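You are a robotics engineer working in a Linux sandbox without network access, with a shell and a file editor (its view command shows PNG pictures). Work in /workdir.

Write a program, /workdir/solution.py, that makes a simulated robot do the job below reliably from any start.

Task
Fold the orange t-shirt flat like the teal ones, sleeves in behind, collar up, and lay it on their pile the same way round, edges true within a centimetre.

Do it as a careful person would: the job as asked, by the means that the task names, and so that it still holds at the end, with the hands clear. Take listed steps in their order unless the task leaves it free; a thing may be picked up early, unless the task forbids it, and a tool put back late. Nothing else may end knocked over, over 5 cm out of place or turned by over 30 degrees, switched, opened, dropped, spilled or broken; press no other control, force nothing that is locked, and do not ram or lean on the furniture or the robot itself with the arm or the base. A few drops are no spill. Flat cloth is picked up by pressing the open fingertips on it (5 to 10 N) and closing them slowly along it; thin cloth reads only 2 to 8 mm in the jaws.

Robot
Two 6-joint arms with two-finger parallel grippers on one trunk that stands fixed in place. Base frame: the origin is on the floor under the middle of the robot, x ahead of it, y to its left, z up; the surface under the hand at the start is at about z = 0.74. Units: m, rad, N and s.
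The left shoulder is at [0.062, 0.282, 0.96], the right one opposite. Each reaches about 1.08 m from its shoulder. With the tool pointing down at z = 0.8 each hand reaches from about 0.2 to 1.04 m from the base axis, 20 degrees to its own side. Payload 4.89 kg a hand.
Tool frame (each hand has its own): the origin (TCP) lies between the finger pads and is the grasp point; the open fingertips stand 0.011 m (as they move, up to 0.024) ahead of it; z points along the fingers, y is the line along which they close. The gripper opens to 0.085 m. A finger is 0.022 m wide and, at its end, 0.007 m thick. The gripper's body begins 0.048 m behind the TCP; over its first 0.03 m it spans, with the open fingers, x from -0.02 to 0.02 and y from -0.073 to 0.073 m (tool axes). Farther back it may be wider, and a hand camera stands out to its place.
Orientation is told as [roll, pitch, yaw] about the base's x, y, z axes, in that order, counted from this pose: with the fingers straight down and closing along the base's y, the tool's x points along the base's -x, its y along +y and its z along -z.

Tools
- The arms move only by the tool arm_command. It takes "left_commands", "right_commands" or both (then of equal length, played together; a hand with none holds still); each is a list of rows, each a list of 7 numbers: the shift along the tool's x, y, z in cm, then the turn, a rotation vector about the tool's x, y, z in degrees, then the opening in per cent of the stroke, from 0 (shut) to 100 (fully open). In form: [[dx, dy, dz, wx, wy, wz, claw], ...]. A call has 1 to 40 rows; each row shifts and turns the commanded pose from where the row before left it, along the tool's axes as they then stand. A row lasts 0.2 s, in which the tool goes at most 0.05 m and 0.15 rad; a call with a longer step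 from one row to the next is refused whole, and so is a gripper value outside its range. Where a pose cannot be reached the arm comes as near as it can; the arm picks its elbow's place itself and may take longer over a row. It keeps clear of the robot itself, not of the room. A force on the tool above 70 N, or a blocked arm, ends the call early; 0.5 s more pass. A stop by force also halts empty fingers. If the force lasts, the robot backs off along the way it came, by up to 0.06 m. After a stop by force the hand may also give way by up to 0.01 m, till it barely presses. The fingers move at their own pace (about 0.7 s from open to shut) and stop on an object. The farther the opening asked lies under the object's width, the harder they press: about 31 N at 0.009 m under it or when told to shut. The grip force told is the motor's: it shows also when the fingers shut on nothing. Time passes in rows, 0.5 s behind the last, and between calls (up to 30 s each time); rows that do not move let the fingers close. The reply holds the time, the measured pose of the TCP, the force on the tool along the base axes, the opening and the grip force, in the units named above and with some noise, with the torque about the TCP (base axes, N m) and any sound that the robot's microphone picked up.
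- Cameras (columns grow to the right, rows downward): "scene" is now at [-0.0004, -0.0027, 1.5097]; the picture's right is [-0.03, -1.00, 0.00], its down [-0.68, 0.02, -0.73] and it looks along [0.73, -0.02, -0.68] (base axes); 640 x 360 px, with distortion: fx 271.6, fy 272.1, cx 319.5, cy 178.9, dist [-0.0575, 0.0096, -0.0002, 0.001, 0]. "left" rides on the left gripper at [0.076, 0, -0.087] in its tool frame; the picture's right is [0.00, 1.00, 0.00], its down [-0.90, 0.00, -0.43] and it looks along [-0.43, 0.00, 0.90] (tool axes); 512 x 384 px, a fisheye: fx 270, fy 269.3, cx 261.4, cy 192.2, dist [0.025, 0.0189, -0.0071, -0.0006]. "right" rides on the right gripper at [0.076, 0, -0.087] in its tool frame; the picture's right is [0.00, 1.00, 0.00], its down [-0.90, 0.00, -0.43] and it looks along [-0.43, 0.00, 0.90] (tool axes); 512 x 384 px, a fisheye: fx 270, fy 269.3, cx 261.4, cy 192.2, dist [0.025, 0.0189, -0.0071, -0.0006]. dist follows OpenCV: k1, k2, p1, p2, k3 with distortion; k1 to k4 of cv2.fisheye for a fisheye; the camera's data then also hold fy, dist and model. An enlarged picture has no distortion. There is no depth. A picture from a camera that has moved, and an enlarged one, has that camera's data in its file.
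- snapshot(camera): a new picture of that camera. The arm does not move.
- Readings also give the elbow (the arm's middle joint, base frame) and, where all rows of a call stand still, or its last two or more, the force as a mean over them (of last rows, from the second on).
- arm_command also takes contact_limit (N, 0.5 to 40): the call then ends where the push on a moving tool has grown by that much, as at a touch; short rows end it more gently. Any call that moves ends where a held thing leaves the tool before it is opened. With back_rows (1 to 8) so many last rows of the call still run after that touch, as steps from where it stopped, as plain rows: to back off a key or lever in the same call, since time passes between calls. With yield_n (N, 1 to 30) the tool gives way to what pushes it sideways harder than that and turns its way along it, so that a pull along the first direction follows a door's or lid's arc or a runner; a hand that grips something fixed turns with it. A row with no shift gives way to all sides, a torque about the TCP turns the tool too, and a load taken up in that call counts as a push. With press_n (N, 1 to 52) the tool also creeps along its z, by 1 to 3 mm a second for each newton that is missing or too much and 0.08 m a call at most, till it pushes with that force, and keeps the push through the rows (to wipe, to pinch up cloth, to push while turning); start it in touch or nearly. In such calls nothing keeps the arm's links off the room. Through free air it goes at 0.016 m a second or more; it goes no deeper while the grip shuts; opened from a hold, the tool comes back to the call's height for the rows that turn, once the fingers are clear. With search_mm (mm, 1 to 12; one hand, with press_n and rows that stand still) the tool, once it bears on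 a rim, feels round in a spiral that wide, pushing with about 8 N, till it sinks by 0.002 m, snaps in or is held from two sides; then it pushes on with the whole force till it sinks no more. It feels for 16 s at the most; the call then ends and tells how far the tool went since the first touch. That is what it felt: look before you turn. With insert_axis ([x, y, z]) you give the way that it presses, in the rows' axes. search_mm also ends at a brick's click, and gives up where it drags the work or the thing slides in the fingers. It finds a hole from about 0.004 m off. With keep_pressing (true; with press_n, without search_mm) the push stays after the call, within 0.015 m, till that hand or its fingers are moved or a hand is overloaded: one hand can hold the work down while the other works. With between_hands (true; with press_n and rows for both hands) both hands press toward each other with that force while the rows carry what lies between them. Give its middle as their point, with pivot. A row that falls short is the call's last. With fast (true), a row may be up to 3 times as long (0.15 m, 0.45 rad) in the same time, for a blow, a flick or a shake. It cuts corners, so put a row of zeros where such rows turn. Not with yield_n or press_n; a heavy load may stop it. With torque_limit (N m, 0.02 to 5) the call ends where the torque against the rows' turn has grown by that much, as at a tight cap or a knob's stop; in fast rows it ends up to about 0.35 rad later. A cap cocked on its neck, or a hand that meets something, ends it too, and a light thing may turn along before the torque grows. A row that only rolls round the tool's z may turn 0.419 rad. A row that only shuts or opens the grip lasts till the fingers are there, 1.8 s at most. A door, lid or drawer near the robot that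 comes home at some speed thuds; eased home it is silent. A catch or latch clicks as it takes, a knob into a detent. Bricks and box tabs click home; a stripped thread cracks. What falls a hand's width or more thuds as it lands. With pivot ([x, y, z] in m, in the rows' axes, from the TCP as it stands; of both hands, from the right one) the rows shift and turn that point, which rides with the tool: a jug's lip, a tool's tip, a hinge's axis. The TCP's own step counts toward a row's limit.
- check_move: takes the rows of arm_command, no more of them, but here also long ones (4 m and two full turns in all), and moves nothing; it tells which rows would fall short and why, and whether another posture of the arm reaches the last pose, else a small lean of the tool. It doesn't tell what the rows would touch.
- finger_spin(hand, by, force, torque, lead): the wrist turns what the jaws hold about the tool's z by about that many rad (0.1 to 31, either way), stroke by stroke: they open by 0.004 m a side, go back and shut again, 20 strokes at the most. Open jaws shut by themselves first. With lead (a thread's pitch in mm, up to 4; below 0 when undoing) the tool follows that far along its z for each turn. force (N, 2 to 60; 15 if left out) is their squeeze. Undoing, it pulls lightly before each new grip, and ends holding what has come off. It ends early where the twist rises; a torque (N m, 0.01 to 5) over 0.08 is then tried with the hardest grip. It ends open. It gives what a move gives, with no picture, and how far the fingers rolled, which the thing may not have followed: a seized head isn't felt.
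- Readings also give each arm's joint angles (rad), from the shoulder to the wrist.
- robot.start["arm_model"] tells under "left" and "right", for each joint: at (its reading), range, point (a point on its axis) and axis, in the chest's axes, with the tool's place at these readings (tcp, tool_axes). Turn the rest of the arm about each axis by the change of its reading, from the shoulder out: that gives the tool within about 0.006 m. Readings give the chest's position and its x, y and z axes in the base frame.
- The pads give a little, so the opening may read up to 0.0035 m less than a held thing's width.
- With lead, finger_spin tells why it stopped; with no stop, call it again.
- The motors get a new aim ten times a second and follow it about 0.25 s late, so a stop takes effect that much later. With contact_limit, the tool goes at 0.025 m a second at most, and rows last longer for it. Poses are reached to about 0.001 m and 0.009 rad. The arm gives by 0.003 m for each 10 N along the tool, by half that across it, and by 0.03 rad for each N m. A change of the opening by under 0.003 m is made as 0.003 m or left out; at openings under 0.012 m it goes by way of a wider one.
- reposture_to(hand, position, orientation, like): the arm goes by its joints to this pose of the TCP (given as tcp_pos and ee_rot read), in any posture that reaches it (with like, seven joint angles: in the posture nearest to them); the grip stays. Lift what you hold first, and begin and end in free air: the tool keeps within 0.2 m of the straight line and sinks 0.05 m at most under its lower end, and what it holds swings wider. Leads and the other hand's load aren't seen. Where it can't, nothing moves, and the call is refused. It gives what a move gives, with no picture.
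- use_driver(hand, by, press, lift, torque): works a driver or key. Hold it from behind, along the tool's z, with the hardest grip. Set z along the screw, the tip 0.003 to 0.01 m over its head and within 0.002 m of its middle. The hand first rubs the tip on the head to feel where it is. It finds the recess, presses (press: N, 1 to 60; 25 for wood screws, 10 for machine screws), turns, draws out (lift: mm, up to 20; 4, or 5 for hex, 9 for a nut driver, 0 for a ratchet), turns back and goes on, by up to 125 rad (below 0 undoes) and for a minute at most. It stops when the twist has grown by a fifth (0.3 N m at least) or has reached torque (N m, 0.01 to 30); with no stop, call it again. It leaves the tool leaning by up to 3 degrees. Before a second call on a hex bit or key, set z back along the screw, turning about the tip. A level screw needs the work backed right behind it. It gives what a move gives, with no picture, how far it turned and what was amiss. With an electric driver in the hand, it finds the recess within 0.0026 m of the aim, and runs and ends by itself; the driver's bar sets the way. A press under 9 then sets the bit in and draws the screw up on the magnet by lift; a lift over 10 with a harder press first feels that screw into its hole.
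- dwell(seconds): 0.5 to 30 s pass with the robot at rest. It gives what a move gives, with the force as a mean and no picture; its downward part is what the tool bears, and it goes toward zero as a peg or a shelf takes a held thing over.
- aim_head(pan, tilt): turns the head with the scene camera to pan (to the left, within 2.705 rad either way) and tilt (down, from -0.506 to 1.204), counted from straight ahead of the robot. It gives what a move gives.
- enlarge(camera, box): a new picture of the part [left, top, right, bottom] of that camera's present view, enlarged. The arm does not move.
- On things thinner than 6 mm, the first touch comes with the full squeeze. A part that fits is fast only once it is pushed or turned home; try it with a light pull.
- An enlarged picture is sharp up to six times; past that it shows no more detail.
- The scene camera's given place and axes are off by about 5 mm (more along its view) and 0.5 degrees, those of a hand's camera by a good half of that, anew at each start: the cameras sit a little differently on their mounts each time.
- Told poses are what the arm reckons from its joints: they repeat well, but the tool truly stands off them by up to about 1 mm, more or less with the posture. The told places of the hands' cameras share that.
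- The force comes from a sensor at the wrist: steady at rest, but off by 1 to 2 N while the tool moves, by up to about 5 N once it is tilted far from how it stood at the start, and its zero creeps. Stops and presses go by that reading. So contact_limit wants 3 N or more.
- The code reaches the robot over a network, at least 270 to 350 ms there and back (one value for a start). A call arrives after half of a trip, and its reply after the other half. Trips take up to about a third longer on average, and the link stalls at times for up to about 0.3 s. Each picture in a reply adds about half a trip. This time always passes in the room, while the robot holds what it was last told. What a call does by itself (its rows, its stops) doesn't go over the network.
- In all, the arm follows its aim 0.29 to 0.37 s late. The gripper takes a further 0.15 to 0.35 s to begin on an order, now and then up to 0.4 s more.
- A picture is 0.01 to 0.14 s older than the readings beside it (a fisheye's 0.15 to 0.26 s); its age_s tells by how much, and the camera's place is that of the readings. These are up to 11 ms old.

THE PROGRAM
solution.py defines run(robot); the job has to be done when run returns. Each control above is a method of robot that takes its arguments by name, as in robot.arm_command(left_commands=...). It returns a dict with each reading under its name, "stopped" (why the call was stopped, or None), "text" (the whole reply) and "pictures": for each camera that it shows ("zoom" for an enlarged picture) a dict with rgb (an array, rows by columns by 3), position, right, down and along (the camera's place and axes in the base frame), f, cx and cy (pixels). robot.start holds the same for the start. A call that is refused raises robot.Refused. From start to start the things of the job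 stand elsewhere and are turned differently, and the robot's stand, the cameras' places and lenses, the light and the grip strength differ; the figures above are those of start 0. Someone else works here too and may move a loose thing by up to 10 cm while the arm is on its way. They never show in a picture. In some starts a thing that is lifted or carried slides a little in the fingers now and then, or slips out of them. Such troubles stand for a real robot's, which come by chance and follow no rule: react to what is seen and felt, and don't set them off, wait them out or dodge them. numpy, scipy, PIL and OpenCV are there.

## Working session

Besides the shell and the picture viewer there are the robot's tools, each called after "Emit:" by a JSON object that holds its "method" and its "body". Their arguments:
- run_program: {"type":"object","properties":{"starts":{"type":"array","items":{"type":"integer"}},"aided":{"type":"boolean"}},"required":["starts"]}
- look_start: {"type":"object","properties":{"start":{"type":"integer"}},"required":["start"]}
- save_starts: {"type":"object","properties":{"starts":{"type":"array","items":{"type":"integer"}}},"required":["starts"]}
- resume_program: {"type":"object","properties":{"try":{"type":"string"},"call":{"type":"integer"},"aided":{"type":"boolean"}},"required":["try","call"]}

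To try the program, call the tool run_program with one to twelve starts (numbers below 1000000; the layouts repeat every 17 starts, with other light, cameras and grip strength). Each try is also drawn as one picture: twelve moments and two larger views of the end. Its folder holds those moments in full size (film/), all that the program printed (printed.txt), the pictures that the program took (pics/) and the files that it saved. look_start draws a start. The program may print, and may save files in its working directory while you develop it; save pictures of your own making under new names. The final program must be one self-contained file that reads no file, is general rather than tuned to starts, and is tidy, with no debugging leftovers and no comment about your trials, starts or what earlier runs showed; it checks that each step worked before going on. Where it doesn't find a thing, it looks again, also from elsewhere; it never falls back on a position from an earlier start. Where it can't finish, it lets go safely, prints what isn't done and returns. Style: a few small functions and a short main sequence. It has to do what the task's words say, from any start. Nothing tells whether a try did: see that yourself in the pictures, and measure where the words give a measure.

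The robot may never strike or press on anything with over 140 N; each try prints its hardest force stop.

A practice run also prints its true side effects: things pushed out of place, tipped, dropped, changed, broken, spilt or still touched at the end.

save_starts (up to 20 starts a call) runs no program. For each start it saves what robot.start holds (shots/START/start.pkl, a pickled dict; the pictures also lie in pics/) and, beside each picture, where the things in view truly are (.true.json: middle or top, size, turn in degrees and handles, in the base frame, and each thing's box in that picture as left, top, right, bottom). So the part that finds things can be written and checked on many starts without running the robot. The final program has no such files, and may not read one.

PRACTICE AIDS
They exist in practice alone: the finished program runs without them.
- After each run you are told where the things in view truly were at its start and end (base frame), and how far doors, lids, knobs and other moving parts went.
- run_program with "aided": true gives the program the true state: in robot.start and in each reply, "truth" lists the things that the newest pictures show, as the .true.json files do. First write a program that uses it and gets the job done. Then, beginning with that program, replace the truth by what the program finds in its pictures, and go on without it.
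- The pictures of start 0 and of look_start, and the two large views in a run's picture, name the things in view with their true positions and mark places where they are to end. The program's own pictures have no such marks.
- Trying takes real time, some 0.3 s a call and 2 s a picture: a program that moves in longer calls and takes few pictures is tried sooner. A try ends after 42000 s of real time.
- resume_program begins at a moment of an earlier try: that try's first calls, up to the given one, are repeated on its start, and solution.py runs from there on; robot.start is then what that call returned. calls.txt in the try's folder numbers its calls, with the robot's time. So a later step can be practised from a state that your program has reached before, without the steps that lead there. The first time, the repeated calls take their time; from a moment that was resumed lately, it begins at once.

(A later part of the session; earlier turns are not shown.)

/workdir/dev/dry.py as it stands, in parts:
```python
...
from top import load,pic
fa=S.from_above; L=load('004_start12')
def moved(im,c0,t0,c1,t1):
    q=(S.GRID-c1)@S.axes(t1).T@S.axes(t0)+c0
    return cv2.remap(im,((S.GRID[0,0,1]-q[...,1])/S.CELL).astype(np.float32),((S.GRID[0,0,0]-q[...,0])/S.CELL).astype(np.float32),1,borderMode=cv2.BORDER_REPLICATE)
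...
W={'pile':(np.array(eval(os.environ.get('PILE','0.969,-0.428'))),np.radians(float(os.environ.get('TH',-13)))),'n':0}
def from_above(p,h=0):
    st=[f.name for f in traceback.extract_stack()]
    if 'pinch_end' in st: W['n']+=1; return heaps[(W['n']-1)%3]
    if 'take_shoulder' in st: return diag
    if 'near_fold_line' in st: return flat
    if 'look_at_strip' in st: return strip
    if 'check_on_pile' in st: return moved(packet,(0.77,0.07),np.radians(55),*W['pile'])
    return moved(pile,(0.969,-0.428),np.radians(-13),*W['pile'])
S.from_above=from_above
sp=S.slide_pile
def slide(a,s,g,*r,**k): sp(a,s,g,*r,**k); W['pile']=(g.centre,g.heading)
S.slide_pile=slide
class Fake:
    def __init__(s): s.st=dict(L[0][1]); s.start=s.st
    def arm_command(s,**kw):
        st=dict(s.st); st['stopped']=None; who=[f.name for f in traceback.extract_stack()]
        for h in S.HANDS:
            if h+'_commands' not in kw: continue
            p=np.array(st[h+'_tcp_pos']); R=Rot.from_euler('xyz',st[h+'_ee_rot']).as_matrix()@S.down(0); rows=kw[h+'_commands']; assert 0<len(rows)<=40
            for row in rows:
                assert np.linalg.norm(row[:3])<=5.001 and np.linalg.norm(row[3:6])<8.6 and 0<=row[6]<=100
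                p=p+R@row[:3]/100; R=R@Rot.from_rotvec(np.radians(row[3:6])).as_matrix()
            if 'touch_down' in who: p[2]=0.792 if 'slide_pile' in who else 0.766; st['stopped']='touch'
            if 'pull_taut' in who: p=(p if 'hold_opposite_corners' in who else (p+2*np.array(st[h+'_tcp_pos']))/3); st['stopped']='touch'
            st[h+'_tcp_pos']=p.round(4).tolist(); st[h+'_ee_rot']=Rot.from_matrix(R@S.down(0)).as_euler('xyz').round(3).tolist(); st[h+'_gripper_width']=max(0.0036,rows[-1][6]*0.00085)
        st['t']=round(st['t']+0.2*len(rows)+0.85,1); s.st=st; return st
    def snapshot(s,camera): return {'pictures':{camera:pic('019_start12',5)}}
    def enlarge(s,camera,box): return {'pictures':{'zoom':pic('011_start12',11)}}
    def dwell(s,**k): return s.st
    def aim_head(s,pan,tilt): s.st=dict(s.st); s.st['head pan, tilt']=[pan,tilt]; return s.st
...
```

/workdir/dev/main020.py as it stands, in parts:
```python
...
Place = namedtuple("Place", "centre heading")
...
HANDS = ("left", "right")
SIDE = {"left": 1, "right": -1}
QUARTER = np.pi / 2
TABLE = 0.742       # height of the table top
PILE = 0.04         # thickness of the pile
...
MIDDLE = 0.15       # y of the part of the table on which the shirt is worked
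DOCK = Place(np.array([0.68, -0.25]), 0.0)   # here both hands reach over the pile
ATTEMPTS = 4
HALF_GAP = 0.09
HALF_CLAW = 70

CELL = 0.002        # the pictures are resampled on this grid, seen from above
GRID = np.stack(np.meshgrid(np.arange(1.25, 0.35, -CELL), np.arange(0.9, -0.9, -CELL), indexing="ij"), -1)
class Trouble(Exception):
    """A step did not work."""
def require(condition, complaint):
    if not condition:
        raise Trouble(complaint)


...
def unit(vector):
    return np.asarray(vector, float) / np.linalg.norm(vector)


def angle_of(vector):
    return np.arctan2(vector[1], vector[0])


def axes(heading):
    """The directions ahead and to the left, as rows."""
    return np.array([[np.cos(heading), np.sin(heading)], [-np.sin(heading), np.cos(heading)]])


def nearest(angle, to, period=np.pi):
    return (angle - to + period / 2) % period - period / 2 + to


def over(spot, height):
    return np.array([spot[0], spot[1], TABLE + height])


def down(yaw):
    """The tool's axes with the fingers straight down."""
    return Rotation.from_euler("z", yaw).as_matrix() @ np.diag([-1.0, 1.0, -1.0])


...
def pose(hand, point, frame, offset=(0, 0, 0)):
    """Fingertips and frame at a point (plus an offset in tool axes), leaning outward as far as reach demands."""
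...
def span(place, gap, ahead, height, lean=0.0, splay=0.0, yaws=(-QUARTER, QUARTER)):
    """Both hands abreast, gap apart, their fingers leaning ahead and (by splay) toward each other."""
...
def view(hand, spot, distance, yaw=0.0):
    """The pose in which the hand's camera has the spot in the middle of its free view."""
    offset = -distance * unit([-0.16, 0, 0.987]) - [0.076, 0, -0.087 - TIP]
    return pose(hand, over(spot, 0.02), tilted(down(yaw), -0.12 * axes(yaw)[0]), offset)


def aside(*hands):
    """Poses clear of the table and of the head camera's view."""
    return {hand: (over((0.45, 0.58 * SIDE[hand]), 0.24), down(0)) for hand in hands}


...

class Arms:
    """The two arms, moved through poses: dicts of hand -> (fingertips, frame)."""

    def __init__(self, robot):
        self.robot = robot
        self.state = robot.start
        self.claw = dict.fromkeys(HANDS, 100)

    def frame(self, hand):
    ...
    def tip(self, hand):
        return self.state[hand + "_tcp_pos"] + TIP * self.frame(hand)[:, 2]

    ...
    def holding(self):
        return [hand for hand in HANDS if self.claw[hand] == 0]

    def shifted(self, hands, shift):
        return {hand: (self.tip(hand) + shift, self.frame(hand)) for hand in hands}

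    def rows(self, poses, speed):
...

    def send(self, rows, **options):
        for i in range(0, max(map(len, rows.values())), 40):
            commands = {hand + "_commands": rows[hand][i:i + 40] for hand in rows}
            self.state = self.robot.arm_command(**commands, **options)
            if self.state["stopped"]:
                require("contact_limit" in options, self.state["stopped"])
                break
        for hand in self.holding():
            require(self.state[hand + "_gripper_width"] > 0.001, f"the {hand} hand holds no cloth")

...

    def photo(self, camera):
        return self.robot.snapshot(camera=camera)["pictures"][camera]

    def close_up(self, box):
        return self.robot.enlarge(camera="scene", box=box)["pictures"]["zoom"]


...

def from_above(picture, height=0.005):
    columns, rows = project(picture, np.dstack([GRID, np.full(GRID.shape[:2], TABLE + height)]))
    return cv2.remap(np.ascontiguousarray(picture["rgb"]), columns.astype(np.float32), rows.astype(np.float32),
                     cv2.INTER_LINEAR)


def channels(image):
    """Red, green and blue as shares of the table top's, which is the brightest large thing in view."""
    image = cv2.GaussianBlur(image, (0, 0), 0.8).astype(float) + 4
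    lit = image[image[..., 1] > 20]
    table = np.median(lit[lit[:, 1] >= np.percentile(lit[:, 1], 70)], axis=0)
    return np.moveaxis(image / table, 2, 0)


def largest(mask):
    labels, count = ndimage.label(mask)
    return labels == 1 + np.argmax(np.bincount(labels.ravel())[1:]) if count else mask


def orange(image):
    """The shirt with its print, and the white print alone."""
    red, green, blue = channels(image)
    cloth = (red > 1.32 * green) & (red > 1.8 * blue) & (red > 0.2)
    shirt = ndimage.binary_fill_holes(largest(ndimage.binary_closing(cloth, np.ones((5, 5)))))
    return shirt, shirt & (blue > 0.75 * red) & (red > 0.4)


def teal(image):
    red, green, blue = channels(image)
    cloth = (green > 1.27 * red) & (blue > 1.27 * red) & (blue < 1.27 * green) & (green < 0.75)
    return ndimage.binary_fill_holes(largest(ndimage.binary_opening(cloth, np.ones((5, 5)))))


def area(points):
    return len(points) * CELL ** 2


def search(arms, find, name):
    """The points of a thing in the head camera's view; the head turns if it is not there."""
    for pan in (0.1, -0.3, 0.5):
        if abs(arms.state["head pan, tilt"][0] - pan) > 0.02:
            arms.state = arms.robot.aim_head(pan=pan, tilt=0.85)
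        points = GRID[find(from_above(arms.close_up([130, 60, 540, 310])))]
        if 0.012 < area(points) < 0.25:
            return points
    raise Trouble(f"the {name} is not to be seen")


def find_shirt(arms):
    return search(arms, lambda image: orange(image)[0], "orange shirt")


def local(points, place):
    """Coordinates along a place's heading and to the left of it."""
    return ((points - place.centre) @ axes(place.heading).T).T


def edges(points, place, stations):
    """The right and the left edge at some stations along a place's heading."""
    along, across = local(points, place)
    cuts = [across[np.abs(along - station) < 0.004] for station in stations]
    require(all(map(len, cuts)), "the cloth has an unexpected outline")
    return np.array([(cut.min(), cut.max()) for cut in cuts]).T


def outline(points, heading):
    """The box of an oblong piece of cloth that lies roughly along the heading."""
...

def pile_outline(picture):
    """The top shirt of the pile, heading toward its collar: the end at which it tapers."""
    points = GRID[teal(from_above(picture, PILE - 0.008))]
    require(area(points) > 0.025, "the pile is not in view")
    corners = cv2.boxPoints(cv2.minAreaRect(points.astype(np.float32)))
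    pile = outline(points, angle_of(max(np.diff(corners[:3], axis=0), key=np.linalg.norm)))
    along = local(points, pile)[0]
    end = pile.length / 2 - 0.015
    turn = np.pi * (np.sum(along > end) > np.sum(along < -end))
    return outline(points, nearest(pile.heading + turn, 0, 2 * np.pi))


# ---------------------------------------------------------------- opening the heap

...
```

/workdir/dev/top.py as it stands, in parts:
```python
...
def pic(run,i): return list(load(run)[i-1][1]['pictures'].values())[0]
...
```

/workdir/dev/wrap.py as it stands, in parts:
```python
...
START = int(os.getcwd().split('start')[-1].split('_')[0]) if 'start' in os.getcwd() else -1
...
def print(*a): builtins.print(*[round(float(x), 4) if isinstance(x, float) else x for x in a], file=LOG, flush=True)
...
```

View /workdir/dev/m.png

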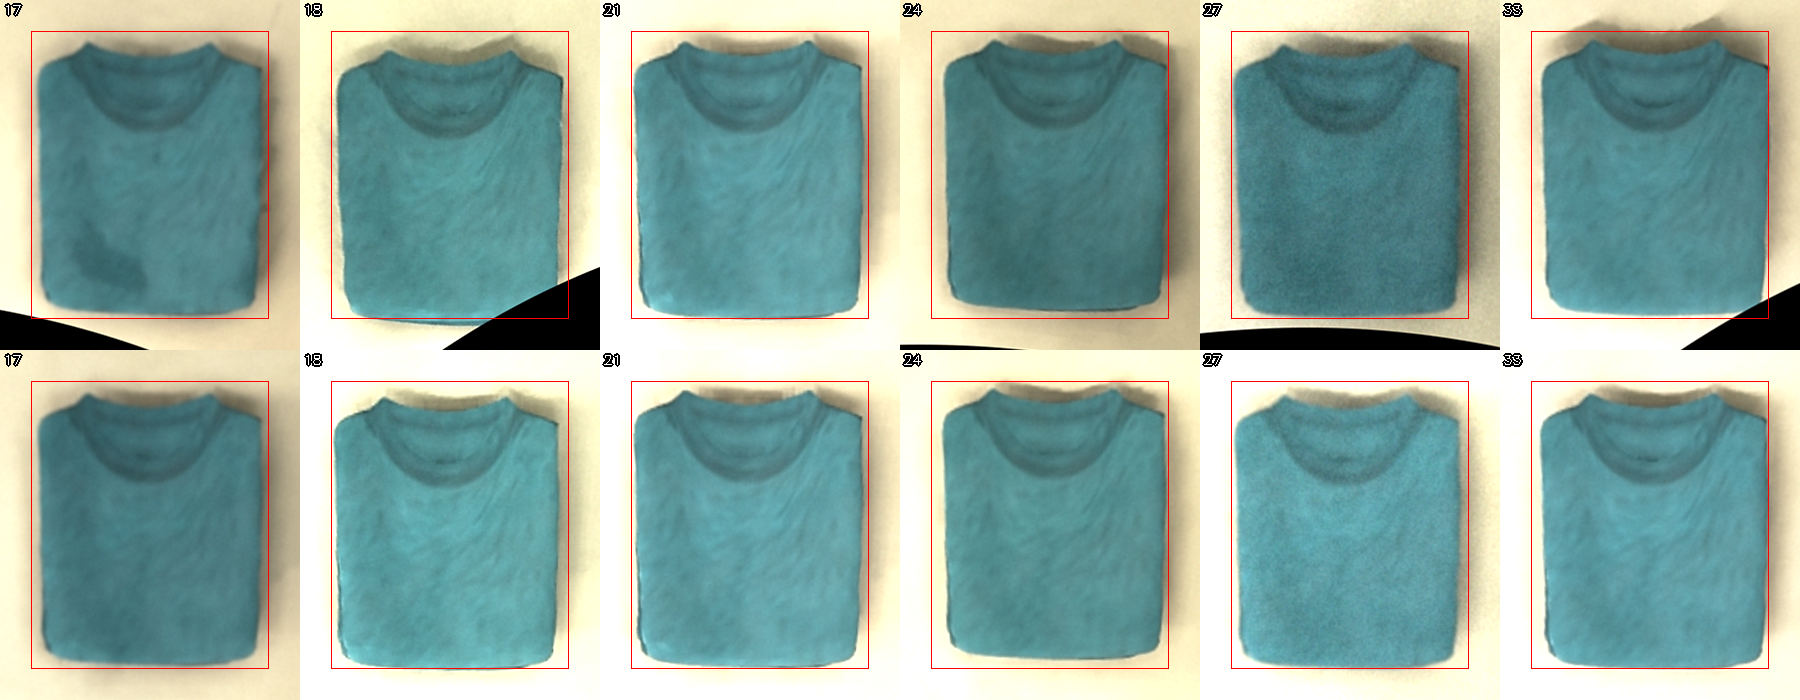

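```bash
cd /workdir && python3 - <<'E'
src=open('dev/main020.py').read()
def sub(a,b,n=1):
    global src
    assert src.count(a)>=1,a
    src=src.replace(a,b) if n==0 else src.replace(a,b,n)
head,_=src.split('# ---------------------------------------------------------------- opening the heap')
src=head
sub('''ATTEMPTS = 4
HALF_GAP = 0.09
HALF_CLAW = 70
''','''ATTEMPTS = 4
''')
sub('''def aside(*hands):
    """Poses clear of the table and of the head camera's view."""
    return {hand: (over((0.45, 0.58 * SIDE[hand]), 0.24), down(0)) for hand in hands}
''','''def parked(*hands):
    """Poses clear of the table and of the head camera's view, with the arms close to the body."""
    return {hand: (over((0.38, 0.4 * SIDE[hand]), 0.24), down(0)) for hand in hands}


def close(place, other, distance, turn=0.1):
    return np.linalg.norm(place.centre - other.centre) < distance and abs(place.heading - other.heading) < turn
''')
sub('''        return [hand for hand in HANDS if self.claw[hand] == 0]
''','''        return [hand for hand in HANDS if self.claw[hand] == 0 and self.state[hand + "_gripper_width"] > 0.001]
''')
a=src.index('    def send(self'); b=src.index('    def photo(self')
src=src[:a]+'''    def send(self, rows, may_stop=False, **options):
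        for i in range(0, max(map(len, rows.values())), 40):
            commands = {hand + "_commands": rows[hand][i:i + 40] for hand in rows}
            try:
                self.state = self.robot.arm_command(**commands, **options)
            except self.robot.Refused as refusal:
                raise Trouble(refusal) from None
            if self.state["stopped"]:
                require(may_stop, self.state["stopped"])
                break
        for hand in HANDS:
            require(self.claw[hand] or hand in self.holding(), f"the {hand} hand holds no cloth")

    def move(self, *poses, speed=0.25, claw=None, **options):
        if claw is not None:
            self.claw |= dict.fromkeys(poses[0], claw)
        self.send(self.rows(poses, speed), **options)

    def touch_down(self, hands, depth):
        self.move(self.shifted(hands, [0, 0, -depth]), speed=0.03, contact_limit=4, may_stop=True)

    def pinch(self, poses, claw=45, press=8, clearance=0.011):
        """Press the half open fingers on the cloth and close them along it."""
        self.move(*[{hand: (tip + [0, 0, height], frame) for hand, (tip, frame) in poses.items()}
                    for height in (0.09, clearance)], claw=claw)
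        self.touch_down(poses, clearance + 0.02)
        self.claw |= dict.fromkeys(poses, 0)
        self.send(dict.fromkeys(poses, closing(claw)), press_n=press)

    def open(self, hands, claw):
        self.move(self.shifted(hands, 0), claw=claw)

    def let_go(self, hands):
        self.open(hands, 60)
        self.move(self.shifted(hands, [0, 0, 0.08]))

    def pull_taut(self, longest):
        """Part the hands till the cloth between them pulls. Returns a gap at which it is just straight."""
        apart = (longest - self.gap()) / 2 * unit(self.tip("left") - self.tip("right"))
        self.move(self.shifted(["left"], apart) | self.shifted(["right"], -apart), speed=0.03,
                  contact_limit=3, may_stop=True)
        return self.gap() - 0.01

'''+src[b:]
sub('''class Arms:''','''def closing(claw):
    return [[0] * 6 + [claw * share] for share in (1, 1, 2 / 3, 1 / 3, 0)]


class Arms:''')
sub('''def search(arms, find, name):
    """The points of a thing in the head camera's view; the head turns if it is not there."""''','''def search(arms, colour, height):
    """The points of a shirt in the head camera's view; the head turns if it is not there."""''')
sub('''GRID[find(from_above(arms.close_up([130, 60, 540, 310])))]''','''GRID[colour(from_above(arms.close_up([130, 60, 540, 310]), height))]''')
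sub('''    raise Trouble(f"the {name} is not to be seen")


def find_shirt(arms):
    return search(arms, lambda image: orange(image)[0], "orange shirt")
''','''    raise Trouble(f"the {colour.__name__} shirt is not to be seen")


def look_down(arms, place, height):
    """A place seen by the right hand. The pose is the same for all, so that the camera's own error cancels."""
    arms.move(view("right", place.centre, 0.38, nearest(place.heading, 0) + QUARTER), claw=100)
    return from_above(arms.photo("right"), height)
''')
sub('''def orange(image):
    """The shirt with its print, and the white print alone."""
    red, green, blue = channels(image)
    cloth = (red > 1.32 * green) & (red > 1.8 * blue) & (red > 0.2)
    shirt = ndimage.binary_fill_holes(largest(ndimage.binary_closing(cloth, np.ones((5, 5)))))
    return shirt, shirt & (blue > 0.75 * red) & (red > 0.4)
''','''def orange(image):
    red, green, blue = channels(image)
    cloth = (red > 1.32 * green) & (red > 1.8 * blue) & (red > 0.2)
    return ndimage.binary_fill_holes(largest(ndimage.binary_closing(cloth, np.ones((5, 5)))))


def white_print(image):
    """The print in the middle of the orange shirt's chest."""
    red, _, blue = channels(image)
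    return orange(image) & (blue > 0.75 * red) & (red > 0.4)
''')
sub('def from_above(picture, height=0.005):','def from_above(picture, height):')
a=src.index('def pile_outline(')
src=src[:a]+'''def folded_outline(points):
    """The box of a folded shirt, heading toward its collar: the end that its shoulders leave less filled."""
    corners = cv2.boxPoints(cv2.minAreaRect(points.astype(np.float32)))
    box = outline(points, nearest(angle_of(max(np.diff(corners[:3], axis=0), key=np.linalg.norm)), 0))
    along, end = local(points, box)[0], box.length / 2 - 0.015
    reversed_ = np.sum(along > end) > 1.2 * np.sum(along < -end)
    return outline(points, nearest(box.heading + np.pi, 0, 2 * np.pi)) if reversed_ else box


# ---------------------------------------------------------------- the pile

class Pile:
    """The teal shirts, which are slid from their own place to the dock and back."""

    def __init__(self, arms):
        self.arms = arms
        self.home = self.place = None

    def locate(self, colour, top):
        """Measure the top shirt from straight above. The head shows the way if it is not where it was."""
        for _ in range(4):
            points = GRID[colour(look_down(self.arms, self.place, top - 0.008))] if self.place else []
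            if area(points) < 0.008:
                self.arms.move(parked("right"))
                points = search(self.arms, colour, top / 2)
            elif 0.03 < area(points) < 0.05 and np.linalg.norm(points.mean(0) - self.place.centre) < 0.025:
                self.place = folded_outline(points)
                self.home = self.home or self.place
                print("pile", self.place)
                return
            self.place = Place(points.mean(0), 0)
        raise Trouble("the pile is not to be made out")

    def slide(self, goal, top):
        """Press the open fingers on top of the pile and slide it over the table as a whole."""
        arms, start = self.arms, self.place

        def hand(share, height):
            centre = start.centre + share * (goal.centre - start.centre)
            heading = start.heading + share * (goal.heading - start.heading)
            return pose("right", over(centre - 0.03 * axes(heading)[0], height), down(heading))

        arms.move(hand(0, top + 0.09), hand(0, top + 0.01), claw=100)
        arms.touch_down(["right"], top - 0.005)
        if arms.state["stopped"]:
            arms.move(*[arms.shifted(["right"], 0)] * 3, press_n=10)
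            level = arms.tip("right")[2] - TABLE
            arms.move(*[hand(share, level) for share in (0.25, 0.5, 0.75, 1)], speed=0.08, press_n=10, may_stop=True)
            self.place = goal
        arms.move(arms.shifted(["right"], [0, 0, 0.04]), speed=0.1, may_stop=True)
        arms.move(arms.shifted(["right"], [0, 0, 0.08]))

    def bring(self, goal, colour=teal, top=PILE):
        for _ in range(4):
            self.locate(colour, top)
            if close(self.place, goal, 0.025):
                return
            self.slide(goal, top)
        raise Trouble("the pile does not slide")

    def put_back(self):
        if self.home is None:
            return
        self.arms.move(parked("left"))
        if area(GRID[teal(look_down(self.arms, self.place, PILE))]) > 0.025:
            self.bring(self.home)
        else:
            self.bring(self.home, orange, PILE + 0.025)


# ---------------------------------------------------------------- opening the heap

def pinch_end(arms, hand, direction, clearance=0.011):
    """Take the end of the shirt that lies farthest in a direction."""
    points = search(arms, orange, 0.005)
    end = points[np.argmax(points @ direction)]
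    spot = points[np.linalg.norm(points - end, axis=1) < 0.04].mean(0)
    yaw = nearest(angle_of(spot - end), -0.3 * SIDE[hand])
    arms.pinch(pose(hand, over(spot, 0), down(yaw)), press=7, clearance=clearance)


def trail(arms, hand, start, hang, end, height):
    """Hang the shirt from one hand and lay it out to the left: its lowest corner is left as the tail."""
    way = [arms.tip(hand) + [0, 0, 0.1], over((0.62, start), hang), over((0.62, start + 0.03), hang - 0.08),
           over((0.62, end), height)]
    arms.move(*[pose(hand, point, down(arms.yaw(hand))) for point in way])


def park_spare_hands(arms):
    """One hand keeps the shirt if it has it; the others let go and make room."""
    spare = [hand for hand in HANDS if hand not in arms.holding()[:1]]
    arms.let_go(spare)
    arms.move(parked(*spare))


def lay_down(arms):
    """Lay the shirt out in the middle of the table with the hand that holds it."""
    for hand in arms.holding():
        trail(arms, hand, MIDDLE - 0.15, 0.505, MIDDLE + (0.3 if hand == "left" else 0.2), 0.055)
        arms.let_go([hand])


def lay_out(arms):
    """Turn a heap, or whatever a failed attempt has left, into a trail that ends in a corner of the shirt."""
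    park_spare_hands(arms)
    if not arms.holding():
        pinch_end(arms, "left", FIRST, clearance=0.08)
    lay_down(arms)


def hold_opposite_corners(arms):
    """End with a hem corner in one hand, the opposite sleeve in the other, and the shirt laid out beyond them."""
    arms.move(parked("right"))
    pinch_end(arms, "left", (0, -1))
    trail(arms, "left", MIDDLE - 0.23, 0.635, MIDDLE + 0.35, 0.135)
    pinch_end(arms, "right", (0, -1))
    place, yaws = Place(np.array([0, MIDDLE]), 0), [arms.yaw(hand) for hand in HANDS]
    arms.move(span(place, min(arms.gap(), 0.39), 0.62, 0.435, yaws=yaws))
    gap = arms.pull_taut(0.5)
    require(gap > 0.38, "the hands do not hold opposite corners")
    arms.move(span(place, gap, 0.92, 0.33, yaws=yaws), span(place, gap, 0.57, 0.035, yaws=yaws))


def take_shoulder(arms):
    """Trade the held sleeve for the shoulder above the held hem corner. Returns the hem's side (1 left, -1 right)."""
    points = search(arms, orange, 0.005)
    side = max((1, -1), key=lambda s: np.max((points - (0, MIDDLE)) @ (1, 0.8 * s)))
    hem_hand, hand = HANDS[::side]
    sleeve = points[np.argmax(points @ (1, 0.8 * side))]
    arms.let_go([hand])
    arms.claw[hand] = 100
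    arms.move(view(hand, sleeve - (0.06, 0.1 * side), 0.36) | arms.shifted([hem_hand], [-0.05, 0, 0.02]))
    points = GRID[orange(from_above(arms.photo(hand), 0.005))]
    require(area(points) > 0.025, "the shirt does not lie open")
    sleeve = points[np.argmax(points @ (1, 0.8 * side))]
    ring = points[np.abs(np.linalg.norm(points - sleeve, axis=1) - 0.115) < 0.003]
    ring = ring[side * (ring - sleeve)[:, 1] < 0]
    require(len(ring), "the shoulder is not to be seen")
    shoulder = ring[np.argmax(ring[:, 0])]
    yaw = nearest(angle_of(shoulder - sleeve) + QUARTER, 0)
    arms.pinch(pose(hand, over(shoulder - 0.014 * axes(yaw)[0], 0), down(yaw)), press=7)
    return side


def lay_flat(arms, side):
    """Hang the shirt by one side and lay it down face up. Returns the way the hands went (1 away, -1 back)."""
    place, yaws = Place(np.array([0.74, MIDDLE]), 0), [-side * QUARTER] * 2
    arms.move(arms.shifted(HANDS, [0, 0, 0.08]), span(place, 0.29, -0.12, 0.458, yaws=yaws))
    gap = arms.pull_taut(0.38)
    way = 1 if white_print(arms.close_up([120, 0, 440, 260])["rgb"]).sum() > 300 else -1
    stages = ((-0.2, 0.428), (-0.18, 0.378), (-0.01, 0.198), (0.15, 0.058), (0.19, 0.013))
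    arms.move(*[span(place, gap, way * ahead, height, yaws=yaws) for ahead, height in stages], speed=0.2)
    arms.let_go(HANDS)
    return way


# ---------------------------------------------------------------- folding

def fold_line(arms, side, way):
    """The left and right end of the fold line on that side of the flat shirt which was laid down first."""
    arms.move(view("left", (0.74, MIDDLE), 0.5) | parked("right"), claw=100)
    image = from_above(arms.photo("left"), 0.005)
    shirt, chest = GRID[orange(image)], GRID[white_print(image)]
    require(area(chest) > 0.003, "the shirt does not lie face up")
    place, stations = Place(chest.mean(0), -side * QUARTER), np.linspace(-0.23, -0.08, 12)
    for _ in range(2):
        seam = edges(shirt, place, stations)[int(side != way)]
        place = Place(place.centre, place.heading + np.arctan(np.polyfit(stations, seam, 1)[0]))
    half_widths, offset = np.abs(edges(shirt, place, stations)).mean(1), -side * way * 0.084
    along, across = local(shirt, place)
    line = along[np.abs(across - offset) < 0.005]
    print("flat", place, half_widths, line.min(), line.max(), area(chest))
    require(np.all(np.abs(half_widths - 0.15) < 0.03) and abs(np.ptp(line) - 0.405) < 0.035,
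            "the shirt does not lie flat")
    ends = np.array([(line.min() + 0.012, offset), (line.max() - 0.014, offset)])
    return place.centre + ends[::side] @ axes(place.heading)


def fold_sides(arms, side, way):
    """Lift the shirt by one fold line, so that this side falls behind, and lay it down over its other side."""
    left, right = fold_line(arms, side, way)
    place, gap = Place((left + right) / 2, angle_of(left - right) - QUARTER), np.linalg.norm(left - right)

    def hands(ahead, height, lean=0.0):
        return span(place, gap, way * ahead, height, way * lean)

    arms.pinch(hands(0, 0), press=9)
    arms.move(hands(0, 0.06), hands(0.02, 0.25), hands(0.02, 0.39))
    gap = arms.pull_taut(gap + 0.05)
    place = Place(np.array([0.705, MIDDLE + 0.04 * side]), side * np.pi / 4)
    arms.move(hands(-0.1, 0.36))
    stages = ((-0.08, 0.333), (0.083, 0.171), (0.014, 0.133, 0.15), (-0.049, 0.063, 0.35), (-0.092, 0.014, 0.5))
    arms.move(*[hands(*stage) for stage in stages], speed=0.15)
    arms.open(HANDS, 20)
    arms.move(hands(-0.127, 0.035, 0.5), hands(-0.144, 0.12, 0.5), speed=0.2)
    return Place(place.centre, -place.heading)


def measure_strip(arms, place):
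    arms.move(parked("left"))
    image = look_down(arms, place, 0.012)
    strip, chest = outline(GRID[orange(image)], place.heading), GRID[white_print(image)]
    print("strip", strip, area(chest), local(chest, strip).mean(1))
    require(abs(strip.length - 0.425) < 0.025 and np.all(np.abs(strip.width - 0.172) < 0.025)
            and area(chest) > 0.004 and abs(local(chest, strip)[1].mean()) < 0.015, "the sides are not folded neatly")
    return strip


def fold_onto_pile(arms, strip, pile):
    """Lift the strip across its middle and lay it, collar half on top, from the pile's far edge to its near edge."""
    fold = Place(strip.centre + (strip.length / 2 - 0.225) * axes(strip.heading)[0], strip.heading)

    def hands(place, ahead, height, lean=0.0, gap=0.075):
        return span(place, gap, ahead, height, lean, splay=0.28)

    arms.move(hands(fold, 0, 0.16, gap=0.24), claw=60)
    arms.pinch(hands(fold, 0, 0, gap=0.07), claw=60, press=9)
    arms.move(*[hands(fold, *stage) for stage in ((0.01, 0.02), (0.11, 0.11), (0.16, 0.19), (0.16, 0.29))], speed=0.2)
    start, end = fold.centre + 0.16 * axes(fold.heading)[0], pile.centre + 0.125 * axes(pile.heading)[0]
    places = [Place(start + share * (end - start), fold.heading + share * (pile.heading - fold.heading))
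              for share in (1 / 3, 2 / 3, 1)]
    arms.move(*[hands(place, 0, 0.29) for place in places], speed=0.15)
    stages = ((0.12, 0.225, 0), (0.01, 0.112, 0.35), (-0.095, 0.018, 0.65))
    arms.move(*[hands(pile, ahead, PILE + height, lean) for ahead, height, lean in stages], speed=0.15)
    arms.open(HANDS, 22)
    arms.move(hands(pile, -0.135, PILE + 0.04, 0.65), hands(pile, -0.16, PILE + 0.12, 0.65, gap=0.2), speed=0.2)


def check_on_pile(arms, pile):
    """The folded shirt has to hide the pile, with its edges on the pile's and its print in the middle."""
    arms.move(parked("left"))
    image = look_down(arms, pile, PILE + 0.014)
    shirt, chest = GRID[orange(image)], GRID[white_print(image)]
    require(area(chest) > 0.004 and area(GRID[teal(image)]) < 0.003, "the shirt does not cover the pile face up")
    along, across = local(shirt, pile)
    right, left = edges(shirt, pile, np.linspace(-0.08, 0.065, 12))
    half_length, half_width = pile.length / 2 + 0.004, pile.width.mean() / 2 + 0.004
    misses = np.r_[-along.min() - half_length, along.max() - half_length,
                   -right.mean() - half_width, left.mean() - half_width]
    print("packet", misses, right, left, local(chest, pile).mean(1), area(chest))
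    require(np.abs(misses).max() < 0.011 and np.abs(across).max() < half_width + 0.02
            and abs(local(chest, pile)[1].mean()) < 0.015, "the shirt's edges are not true to the pile's")


# ---------------------------------------------------------------- the job

def fold_and_stack(arms, pile):
    lay_out(arms)
    pile.bring(DOCK)
    hold_opposite_corners(arms)
    side = take_shoulder(arms)
    way = lay_flat(arms, side)
    strip = measure_strip(arms, fold_sides(arms, side, way))
    pile.bring(DOCK)
    fold_onto_pile(arms, strip, pile.place)
    check_on_pile(arms, pile.place)


def free_hands(arms):
    park_spare_hands(arms)
    lay_down(arms)


def succeeds(step, *arguments, tries=2):
    for _ in range(tries):
        try:
            step(*arguments)
            return True
        except Trouble as trouble:
            print(f"{step.__name__}: {trouble}")
    return False


def run(robot):
    arms = Arms(robot)
    pile = Pile(arms)
    if not succeeds(fold_and_stack, arms, pile, tries=ATTEMPTS):
        print("Not done: the orange shirt does not lie neatly folded on the pile.")
        succeeds(free_hands, arms)
    if not succeeds(pile.put_back):
        print("Not done: the pile is not back in its place.")
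    succeeds(free_hands, arms)
'''
sub('ATTEMPTS = 4\n','ATTEMPTS = 4\nFIRST = (-0.2, 1)\n')
open('dev/main.py','w').write(src)
E
cat > dev/var.py <<'E'
def variant():
    global closing, fold_and_stack, _run
    i = [26, 31, 34, 35, 36, 37, 38, 39, 40, 41].index(START) if START > 0 else 0
    k = i % 5
    e = [0, 0, -0.02, 0, 0, 0]; z = [0] * 6
    closing = [
        lambda c: [z + [c]] * 2 + [e + [c * s] for s in (.8, .6, .4, .2)] + [z + [0]],
        lambda c: [z + [c]] * 2 + [e + [c * s] for s in (.8, .6, .4, .2)] + [e + [5]] * 5 + [z + [0]],
        lambda c: [z + [c]] * 3 + [z + [0]],
        lambda c: [z + [c]] * 2 + [e + [c * s] for s in (.8, .6, .4, .2)] + [e + [0]] * 5,
        lambda c: [z + [c]] * 2 + [z + [7]] + [z + [0]],
    ][k]
    print("variant", k)
    def quick(robot):
        arms = Arms(robot); pile = Pile(arms)
        park_spare_hands(arms)
        for d in (FIRST, (0.2, -1)):
            try:
                pinch_end(arms, "left", d, clearance=0.05)
                print("GRIP", arms.state["left_gripper_force"], arms.state["text"][-300:].split("tilt")[-1])
                arms.move(arms.shifted(["left"], [0, 0, 0.04]))
                print("GRIP", arms.state["left_gripper_force"])
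            except Trouble as t: print("TROUBLE", t)
            if d != FIRST: return
            arms.open(["left"], 45); arms.move(arms.shifted(["left"], [-0.1, 0.15, 0.1]))
    if START > 0: _run = quick
E
python3 - <<'E'
s=open('/workdir/dev/dry.py').read()
s=s.replace("if 'near_fold_line' in st: return flat","if 'fold_line' in st: return flat if WAY*SD==1 and SD==1 else flip(flat,SD,WAY,(0.8,0.15))")
s=s.replace("if 'look_at_strip' in st: return strip","if 'measure_strip' in st: return moved(strip,(0.691,0.199),-0.785,(0.705,0.15+0.04*SD),-0.785*SD)")
s=s.replace("if 'take_shoulder' in st: return diag","if 'take_shoulder' in st: return flip(diag,SD,1,(0.8,0.15))")
s=s.replace("if 'check_on_pile' in st:","if 'check_on_pile' in st or 'put_back' in st:")
s=s.replace("def from_above(p,h=0):","""SD=int(os.environ.get('SD',1)); WAY=int(os.environ.get('WAY',1))
def flip(im,sd,way,c):
    q=(S.GRID-c)*(way,sd)+(c[0]-(0.05 if way<0 else 0)*0,c[1])+((-0.12 if way<0 else 0),0)
    return cv2.remap(im,((S.GRID[0,0,1]-q[...,1])/S.CELL).astype(np.float32),((S.GRID[0,0,0]-q[...,0])/S.CELL).astype(np.float32),1,borderMode=cv2.BORDER_REPLICATE)
def from_above(p,h=0):""")
s=s.replace("sp=S.slide_pile\ndef slide(a,s,g,*r,**k): sp(a,s,g,*r,**k); W['pile']=(g.centre,g.heading)\nS.slide_pile=slide","sp=S.Pile.slide\ndef slide(a,g,*r,**k): sp(a,g,*r,**k); W['pile']=(g.centre,g.heading)\nS.Pile.slide=slide")
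s=s.replace("'slide_pile' in who","'slide' in who")
s=s.replace("return {'pictures':{'zoom':pic('011_start12',11)}}","return {'pictures':{'zoom':pic('011_start12',11) if WAY>0 else pic('004_start12',3)}}")
s=s.replace("class Fake:","class Fake:\n    Refused=KeyError")
open('/workdir/dev/dry.py','w').write(s)
E
cat dev/main.py dev/wrap.py dev/var.py > solution.py && python3 dev/dry.py; cut -c1-200 /tmp/log.txt | sed -E 's/F\[[^]]*\]//g; s/ w[0-9]+//; s/arm_ //' | sed -n '1,200p' | awk 'NR<=4 || NR>=12' | head -95
```

```text
Traceback (most recent call last):
  File "/workdir/dev/dry.py", line 12, in <module>
    heaps=[fa(pic('004_start12',i)) for i in (3,10,19)]
           ~~^^^^^^^^^^^^^^^^^^^^^^
TypeError: from_above() missing 1 required positional argument: 'height'
```

```bash
cd /workdir && sed -i "s/^fa=S.from_above;/_fa=S.from_above; fa=lambda p,h=0.005:_fa(p,h);/" dev/dry.py && python3 dev/dry.py; cut -c1-260 /tmp/log.txt | sed -E 's/F\[[^]]*\]//g; s/ w[0-9]+//; s/arm_ //' | head -110 | cut -c1-190
```

```text
/tmp
variant 0
[1] let_go/open t=3.7 l:[0.45, 0.5995, 1.0009][-0.004, -0.002, 0.0]  51.0 r:[0.4493, -0.5499, 0.9996][0.004, -0.002, 0.0]  51.0 
[2] park_spare_hands/let_go t=5.0 l:[0.45, 0.5995, 1.0809][-0.004, -0.002, 0.0]  51.0 r:[0.4493, -0.5499, 1.0796][0.004, -0.002, 0.0]  51.0 
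[3] lay_out/park_spare_hands t=6.8 l:[0.38, 0.4, 1.005][-0.0, 0.0, 0.0]  51.0 r:[0.38, -0.4, 1.005][0.0, 0.0, -0.0]  51.0 
[4] aim_ pinch_end/search t=6.8 
[5] enla pinch_end/search t=None 
[6] pinch_end/pinch t=10.4 l:[0.8525, 0.0274, 0.845][0.0, 0.0, -1.291]  38.2 
[7] pinch/touch_down t=14.7 l:[0.8525, 0.0274, 0.766][0.0, 0.0, -1.291]  38.2 touch
[8] pinch_end/pinch t=16.9 l:[0.8525, 0.0274, 0.7668][0.0, 0.0, -1.291]  3.6 
[9] lay_down/trail t=22.9 l:[0.62, 0.45, 0.82][0.0, 0.0, -1.291]  3.6 
[10] let_go/open t=23.9 l:[0.62, 0.45, 0.82][0.0, 0.0, -1.291]  51.0 
[11] lay_down/let_go t=25.1 l:[0.62, 0.45, 0.9][0.0, 0.0, -1.291]  51.0 
[12] bring/locate t=26.2 r:[0.38, -0.4, 1.005][0.0, 0.0, 0.0]  51.0 
[13] enla locate/search t=None 
[14] locate/look_down t=29.5 r:[0.9272, -0.3729, 1.0442][-0.121, 0.119, 1.556]  85.0 
[15] snap locate/look_down t=None 
pile Outline(centre=array([ 0.962, -0.423]), heading=np.float64(-0.20988178934111137), length=np.float64(0.2165563603165582), width=array([0.167, 0.168, 0.169, 0.169, 0.169, 0.169, 0.171, 0.
[16] slide/slide t=33.4 r:[0.9323, -0.4165, 0.815][0.0, 0.0, -0.21]  85.0 
[17] slide/touch_down t=35.5 r:[0.9323, -0.4165, 0.792][0.0, 0.0, -0.21]  85.0 touch
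[18] slide/slide t=37.0 r:[0.9323, -0.4165, 0.792][0.0, 0.0, -0.21]  85.0 
[19] slide/slide t=42.6 r:[0.65, -0.25, 0.792][0.0, 0.0, 0.0]  85.0 
[20] slide/slide t=44.1 r:[0.65, -0.25, 0.832][0.0, 0.0, 0.0]  85.0 
[21] slide/slide t=45.4 r:[0.65, -0.25, 0.912][0.0, 0.0, 0.0]  85.0 
[22] locate/look_down t=48.6 r:[0.68, -0.2004, 1.0462][0.0, 0.12, 1.571]  85.0 
[23] snap locate/look_down t=None 
pile Outline(centre=array([ 0.671, -0.247]), heading=np.float64(0.014714885947299215), length=np.float64(0.21583362210821871), width=array([0.166, 0.166, 0.168, 0.168, 0.166, 0.17 , 0.17 , 0
[24] fold_and_stack/hold_opposite_corners t=51.9 r:[0.38, -0.4, 1.005][-0.0, 0.0, 0.0]  85.0 
[25] enla pinch_end/search t=None 
[26] pinch_end/pinch t=55.0 l:[0.6403, 0.0523, 0.776][0.0, 0.0, -1.206]  38.2 
[27] pinch/touch_down t=57.1 l:[0.6403, 0.0523, 0.766][0.0, 0.0, -1.206]  38.2 touch
[28] pinch_end/pinch t=59.4 l:[0.6403, 0.0523, 0.7668][0.0, 0.0, -1.206]  3.6 
[29] hold_opposite_corners/trail t=66.0 l:[0.62, 0.5, 0.9][-0.0, -0.0, -1.206]  3.6 
[30] enla pinch_end/search t=None 
[31] pinch_end/pinch t=69.6 r:[0.5305, 0.1561, 0.776][0.0, 0.0, 1.26]  38.2 
[32] pinch/touch_down t=71.6 r:[0.5305, 0.1561, 0.766][0.0, 0.0, 1.26]  38.2 touch
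[33] pinch_end/pinch t=73.8 r:[0.5305, 0.1561, 0.7668][0.0, 0.0, 1.26]  3.6 
[34] fold_and_stack/hold_opposite_corners t=76.6 l:[0.62, 0.3397, 1.2][0.0, 0.0, -1.206]  3.6 r:[0.62, -0.0397, 1.2][0.0, 0.0, 1.26]  3.6 
[35] hold_opposite_corners/pull_taut t=79.6 l:[0.62, 0.4, 1.2][0.0, 0.0, -1.206]  3.6 r:[0.62, -0.1, 1.2][0.0, 0.0, 1.26]  3.6 touch
[36] fold_and_stack/hold_opposite_corners t=83.8 l:[0.57, 0.395, 0.8][0.0, 0.0, -1.206]  3.6 r:[0.57, -0.095, 0.8][-0.0, 0.0, 1.26]  3.6 
[37] enla take_shoulder/search t=None 
[38] let_go/open t=84.8 r:[0.57, -0.095, 0.8][0.0, 0.0, 1.26]  51.0 
[39] take_shoulder/let_go t=86.0 r:[0.57, -0.095, 0.88][0.0, 0.0, 1.26]  51.0 
[40] fold_and_stack/take_shoulder t=88.8 l:[0.52, 0.395, 0.82][0.0, 0.0, -1.206]  3.6 r:[0.7387, 0.14, 1.027][0.172, -0.075, 0.004]  85.0 
[41] snap fold_and_stack/take_shoulder t=None 
[42] take_shoulder/pinch t=90.8 r:[0.7629, 0.1776, 0.7759][0.063, -0.05, -0.199]  38.2 
[43] pinch/touch_down t=92.8 r:[0.7629, 0.1776, 0.766][0.063, -0.05, -0.199]  38.2 touch
[44] take_shoulder/pinch t=95.0 r:[0.7629, 0.1776, 0.7668][0.063, -0.05, -0.199]  3.6 
[45] fold_and_stack/lay_flat t=98.2 l:[0.62, 0.295, 1.223][0.0, 0.0, -1.571]  3.6 r:[0.62, 0.005, 1.223][0.0, 0.0, -1.571]  3.6 
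[46] lay_flat/pull_taut t=100.6 l:[0.62, 0.31, 1.223][0.0, 0.0, -1.571]  3.6 r:[0.62, -0.01, 1.223][0.0, 0.0, -1.571]  3.6 touch
[47] enla fold_and_stack/lay_flat t=None 
[48] fold_and_stack/lay_flat t=105.4 l:[0.93, 0.305, 0.778][0.0, 0.0, -1.571]  3.6 r:[0.9251, -0.0074, 0.7773][0.217, 0.103, -1.56]  3.6 
[49] let_go/open t=106.5 l:[0.93, 0.305, 0.778][0.0, 0.0, -1.571]  51.0 r:[0.9251, -0.0074, 0.7773][0.217, 0.103, -1.56]  51.0 
[50] lay_flat/let_go t=107.8 l:[0.93, 0.305, 0.858][0.0, 0.0, -1.571]  51.0 r:[0.9251, -0.0074, 0.8573][0.217, 0.103, -1.56]  51.0 
[51] fold_sides/fold_line t=111.4 l:[0.7621, 0.159, 1.1679][-0.022, 0.064, -0.002]  85.0 r:[0.38, -0.4, 1.005][-0.0, 0.0, -0.0]  85.0 
[52] snap fold_sides/fold_line t=None 
flat Place(centre=array([0.797, 0.076]), heading=np.float64(-1.6394656039133761)) [0.158 0.145] -0.2754 0.1276 0.0052
[53] fold_sides/pinch t=115.0 l:[0.7314, 0.3443, 0.776][0.0, 0.0, -1.639]  38.2 r:[0.7055, -0.0318, 0.776][0.0, 0.0, 1.502]  38.2 
[54] pinch/touch_down t=117.0 l:[0.7314, 0.3443, 0.766][0.0, 0.0, -1.639]  38.2 r:[0.7055, -0.0318, 0.766][0.0, 0.0, 1.502]  38.2 touch
[55] fold_sides/pinch t=119.2 l:[0.7314, 0.3443, 0.7668][0.0, 0.0, -1.639]  3.6 r:[0.7055, -0.0318, 0.7668][0.0, 0.0, 1.502]  3.6 
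[56] fold_and_stack/fold_sides t=121.8 l:[0.7513, 0.3429, 1.155][0.0, 0.0, -1.639]  3.6 r:[0.7254, -0.0332, 1.155][0.0, 0.0, 1.502]  3.6 
[57] fold_sides/pull_taut t=123.6 l:[0.7519, 0.3512, 1.155][0.0, 0.0, -1.639]  3.6 r:[0.7248, -0.0415, 1.155][0.0, 0.0, 1.502]  3.6 touch
[58] fold_and_stack/fold_sides t=125.8 l:[0.4987, 0.2549, 1.125][0.0, 0.0, -0.785]  3.6 r:[0.7683, -0.0173, 1.1249][-0.077, 0.021, 2.355]  3.6 
[59] fold_and_stack/fold_sides t=130.7 l:[0.4965, 0.2528, 0.7762][0.5, 0.0, -0.785]  3.6 r:[0.7678, -0.0185, 0.7762][-0.5, 0.0, 2.356]  3.6 
[60] fold_sides/open t=131.7 l:[0.4965, 0.2528, 0.7762][0.5, 0.0, -0.785]  17.0 r:[0.7678, -0.0185, 0.7762][-0.5, 0.0, 2.356]  17.0 
[61] fold_and_stack/fold_sides t=133.5 l:[0.4597, 0.216, 0.8822][0.5, 0.0, -0.785]  17.0 r:[0.731, -0.0553, 0.8822][-0.5, 0.0, 2.356]  17.0 
[62] fold_and_stack/measure_strip t=135.8 l:[0.38, 0.4, 1.005][0.0, 0.0, -0.0]  17.0 
[63] measure_strip/look_down t=139.1 r:[0.6858, 0.1737, 1.0494][-0.007, -0.14, 0.785]  85.0 
[64] snap measure_strip/look_down t=None 
strip Outline(centre=array([0.705, 0.19 ]), heading=np.float64(-0.7941075215077325), length=np.float64(0.42408302714062773), width=array([0.151, 0.171, 0.168, 0.165, 0.165, 0.164, 0.167, 0.1
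[65] locate/look_down t=141.5 r:[0.6706, -0.197, 1.0462][-0.0, 0.12, 1.586]  85.0 
[66] snap locate/look_down t=None 
pile Outline(centre=array([ 0.671, -0.247]), heading=np.float64(0.014714885947299215), length=np.float64(0.21583362210821871), width=array([0.166, 0.166, 0.168, 0.168, 0.166, 0.17 , 0.17 , 0
[67] fold_and_stack/fold_onto_pile t=145.8 l:[0.7861, 0.2875, 0.9241][0.0, -0.28, -2.365]  51.0 r:[0.6059, 0.1104, 0.9241][0.0, -0.28, 0.777]  51.0 
[68] fold_onto_pile/pinch t=147.7 l:[0.7255, 0.2279, 0.7751][-0.0, -0.28, -2.365]  51.0 r:[0.6665, 0.17, 0.7751][0.0, -0.28, 0.777]  51.0 
[69] pinch/touch_down t=149.7 l:[0.7255, 0.2279, 0.766][0.0, -0.28, -2.365]  51.0 r:[0.6665, 0.17, 0.766][0.0, -0.28, 0.777]  51.0 touch
[70] fold_onto_pile/pinch t=151.9 l:[0.7257, 0.2281, 0.7668][0.0, -0.28, -2.365]  3.6 r:[0.6663, 0.1698, 0.7668][0.0, -0.28, 0.777]  3.6 
[71] fold_and_stack/fold_onto_pile t=154.9 l:[0.8366, 0.1167, 1.0542][0.131, -0.221, -2.398]  3.6 r:[0.7769, 0.0541, 1.0541][0.0, -0.28, 0.777]  3.6 
[72] fold_and_stack/fold_onto_pile t=158.2 l:[0.7912, -0.197, 1.0521][0.233, -0.457, -1.641]  3.6 r:[0.797, -0.2886, 1.0541][0.0, -0.28, 1.586]  3.6 
[73] fold_and_stack/fold_onto_pile t=161.4 l:[0.5624, -0.2043, 0.8176][0.669, -0.222, -1.728]  3.6 r:[0.5636, -0.292, 0.8176][-0.669, -0.222, 1.758]  3.6 
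[74] fold_onto_pile/open t=162.4 l:[0.5624, -0.2043, 0.8176][0.669, -0.222, -1.728]  18.7 r:[0.5636, -0.292, 0.8176][-0.669, -0.222, 1.758]  18.7 
[75] fold_and_stack/fold_onto_pile t=164.2 l:[0.4964, -0.1428, 0.9196][0.669, -0.222, -1.728]  18.7 r:[0.4996, -0.3555, 0.9196][-0.669, -0.222, 1.758]  18.7 
[76] fold_and_stack/check_on_pile t=167.6 l:[0.38, 0.4, 1.005][0.0, 0.0, 0.0]  18.7 
[77] check_on_pile/look_down t=169.6 r:[0.6706, -0.197, 1.0462][-0.0, 0.12, 1.586]  85.0 
[78] snap check_on_pile/look_down t=None 
fold_and_stack: the shirt does not cover the pile face up
[79] let_go/open t=170.6 l:[0.38, 0.4, 1.005][0.0, 0.0, 0.0]  51.0 r:[0.6706, -0.197, 1.0462][-0.0, 0.12, 1.586]  51.0 
[80] park_spare_hands/let_go t=171.8 l:[0.38, 0.4, 1.085][0.0, 0.0, 0.0]  51.0 r:[0.6706, -0.197, 1.1262][-0.0, 0.12, 1.586]  51.0 
[81] lay_out/park_spare_hands t=175.1 l:[0.38, 0.4, 1.005][0.0, 0.0, 0.0]  51.0 r:[0.38, -0.4, 1.005][-0.0, 0.0, -0.0]  51.0 
[82] enla pinch_end/search t=None 
[83] pinch_end/pinch t=178.8 l:[0.8525, 0.0274, 0.845][0.0, 0.0, -1.291]  38.2 
[84] pinch/touch_down t=183.1 l:[0.8525, 0.0274, 0.766][0.0, 0.0, -1.291]  38.2 touch
[85] pinch_end/pinch t=185.3 l:[0.8525, 0.0274, 0.7668][0.0, 0.0, -1.291]  3.6 
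[86] lay_down/trail t=191.3 l:[0.62, 0.45, 0.82][0.0, 0.0, -1.291]  3.6 
[87] let_go/open t=192.3 l:[0.62, 0.45, 0.82][0.0, 0.0, -1.291]  51.0 
[88] lay_down/let_go t=193.6 l:[0.62, 0.45, 0.9][0.0, 0.0, -1.291]  51.0 
[89] locate/look_down t=196.8 r:[0.6706, -0.197, 1.0462][-0.0, 0.12, 1.586]  85.0 
[90] snap locate/look_down t=None 
pile Outline(centre=array([ 0.671, -0.247]), heading=np.float64(0.014714885947299215), length=np.float64(0.21583362210821871), width=array([0.166, 0.166, 0.168, 0.168, 0.166, 0.17 , 0.17 , 0
[91] fold_and_stack/hold_opposite_corners t=200.1 r:[0.38, -0.4, 1.005][-0.0, 0.0, -0.0]  85.0 
[92] enla pinch_end/search t=None 
[93] pinch_end/pinch t=203.1 l:[0.6403, 0.0523, 0.776][0.0, 0.0, -1.206]  38.2 
[94] pinch/touch_down t=205.1 l:[0.6403, 0.0523, 0.766][0.0, 0.0, -1.206]  38.2 touch
[95] pinch_end/pinch t=207.3 l:[0.6403, 0.0523, 0.7668][0.0, 0.0, -1.206]  3.6 
[96] hold_opposite_corners/trail t=214.0 l:[0.62, 0.5, 0.9][-0.0, -0.0, -1.206]  3.6 
[97] enla pinch_end/search t=None 
[98] pinch_end/pinch t=217.7 r:[0.5305, 0.1561, 0.776][0.0, 0.0, 1.26]  38.2 
[99] pinch/touch_down t=219.7 r:[0.5305, 0.1561, 0.766][0.0, 0.0, 1.26]  38.2 touch
[100] pinch_end/pinch t=221.9 r:[0.5305, 0.1561, 0.7668][0.0, 0.0, 1.26]  3.6 
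[101] fold_and_stack/hold_opposite_corners t=224.8 l:[0.62, 0.3397, 1.2][0.0, 0.0, -1.206]  3.6 r:[0.62, -0.0397, 1.2][0.0, 0.0, 1.26]  3.6 
[102] hold_opposite_corners/pull_taut t=227.8 l:[0.62, 0.4, 1.2][0.0, 0.0, -1.206]  3.6 r:[0.62, -0.1, 1.2][0.0, 0.0, 1.26]  3.6 touch
```

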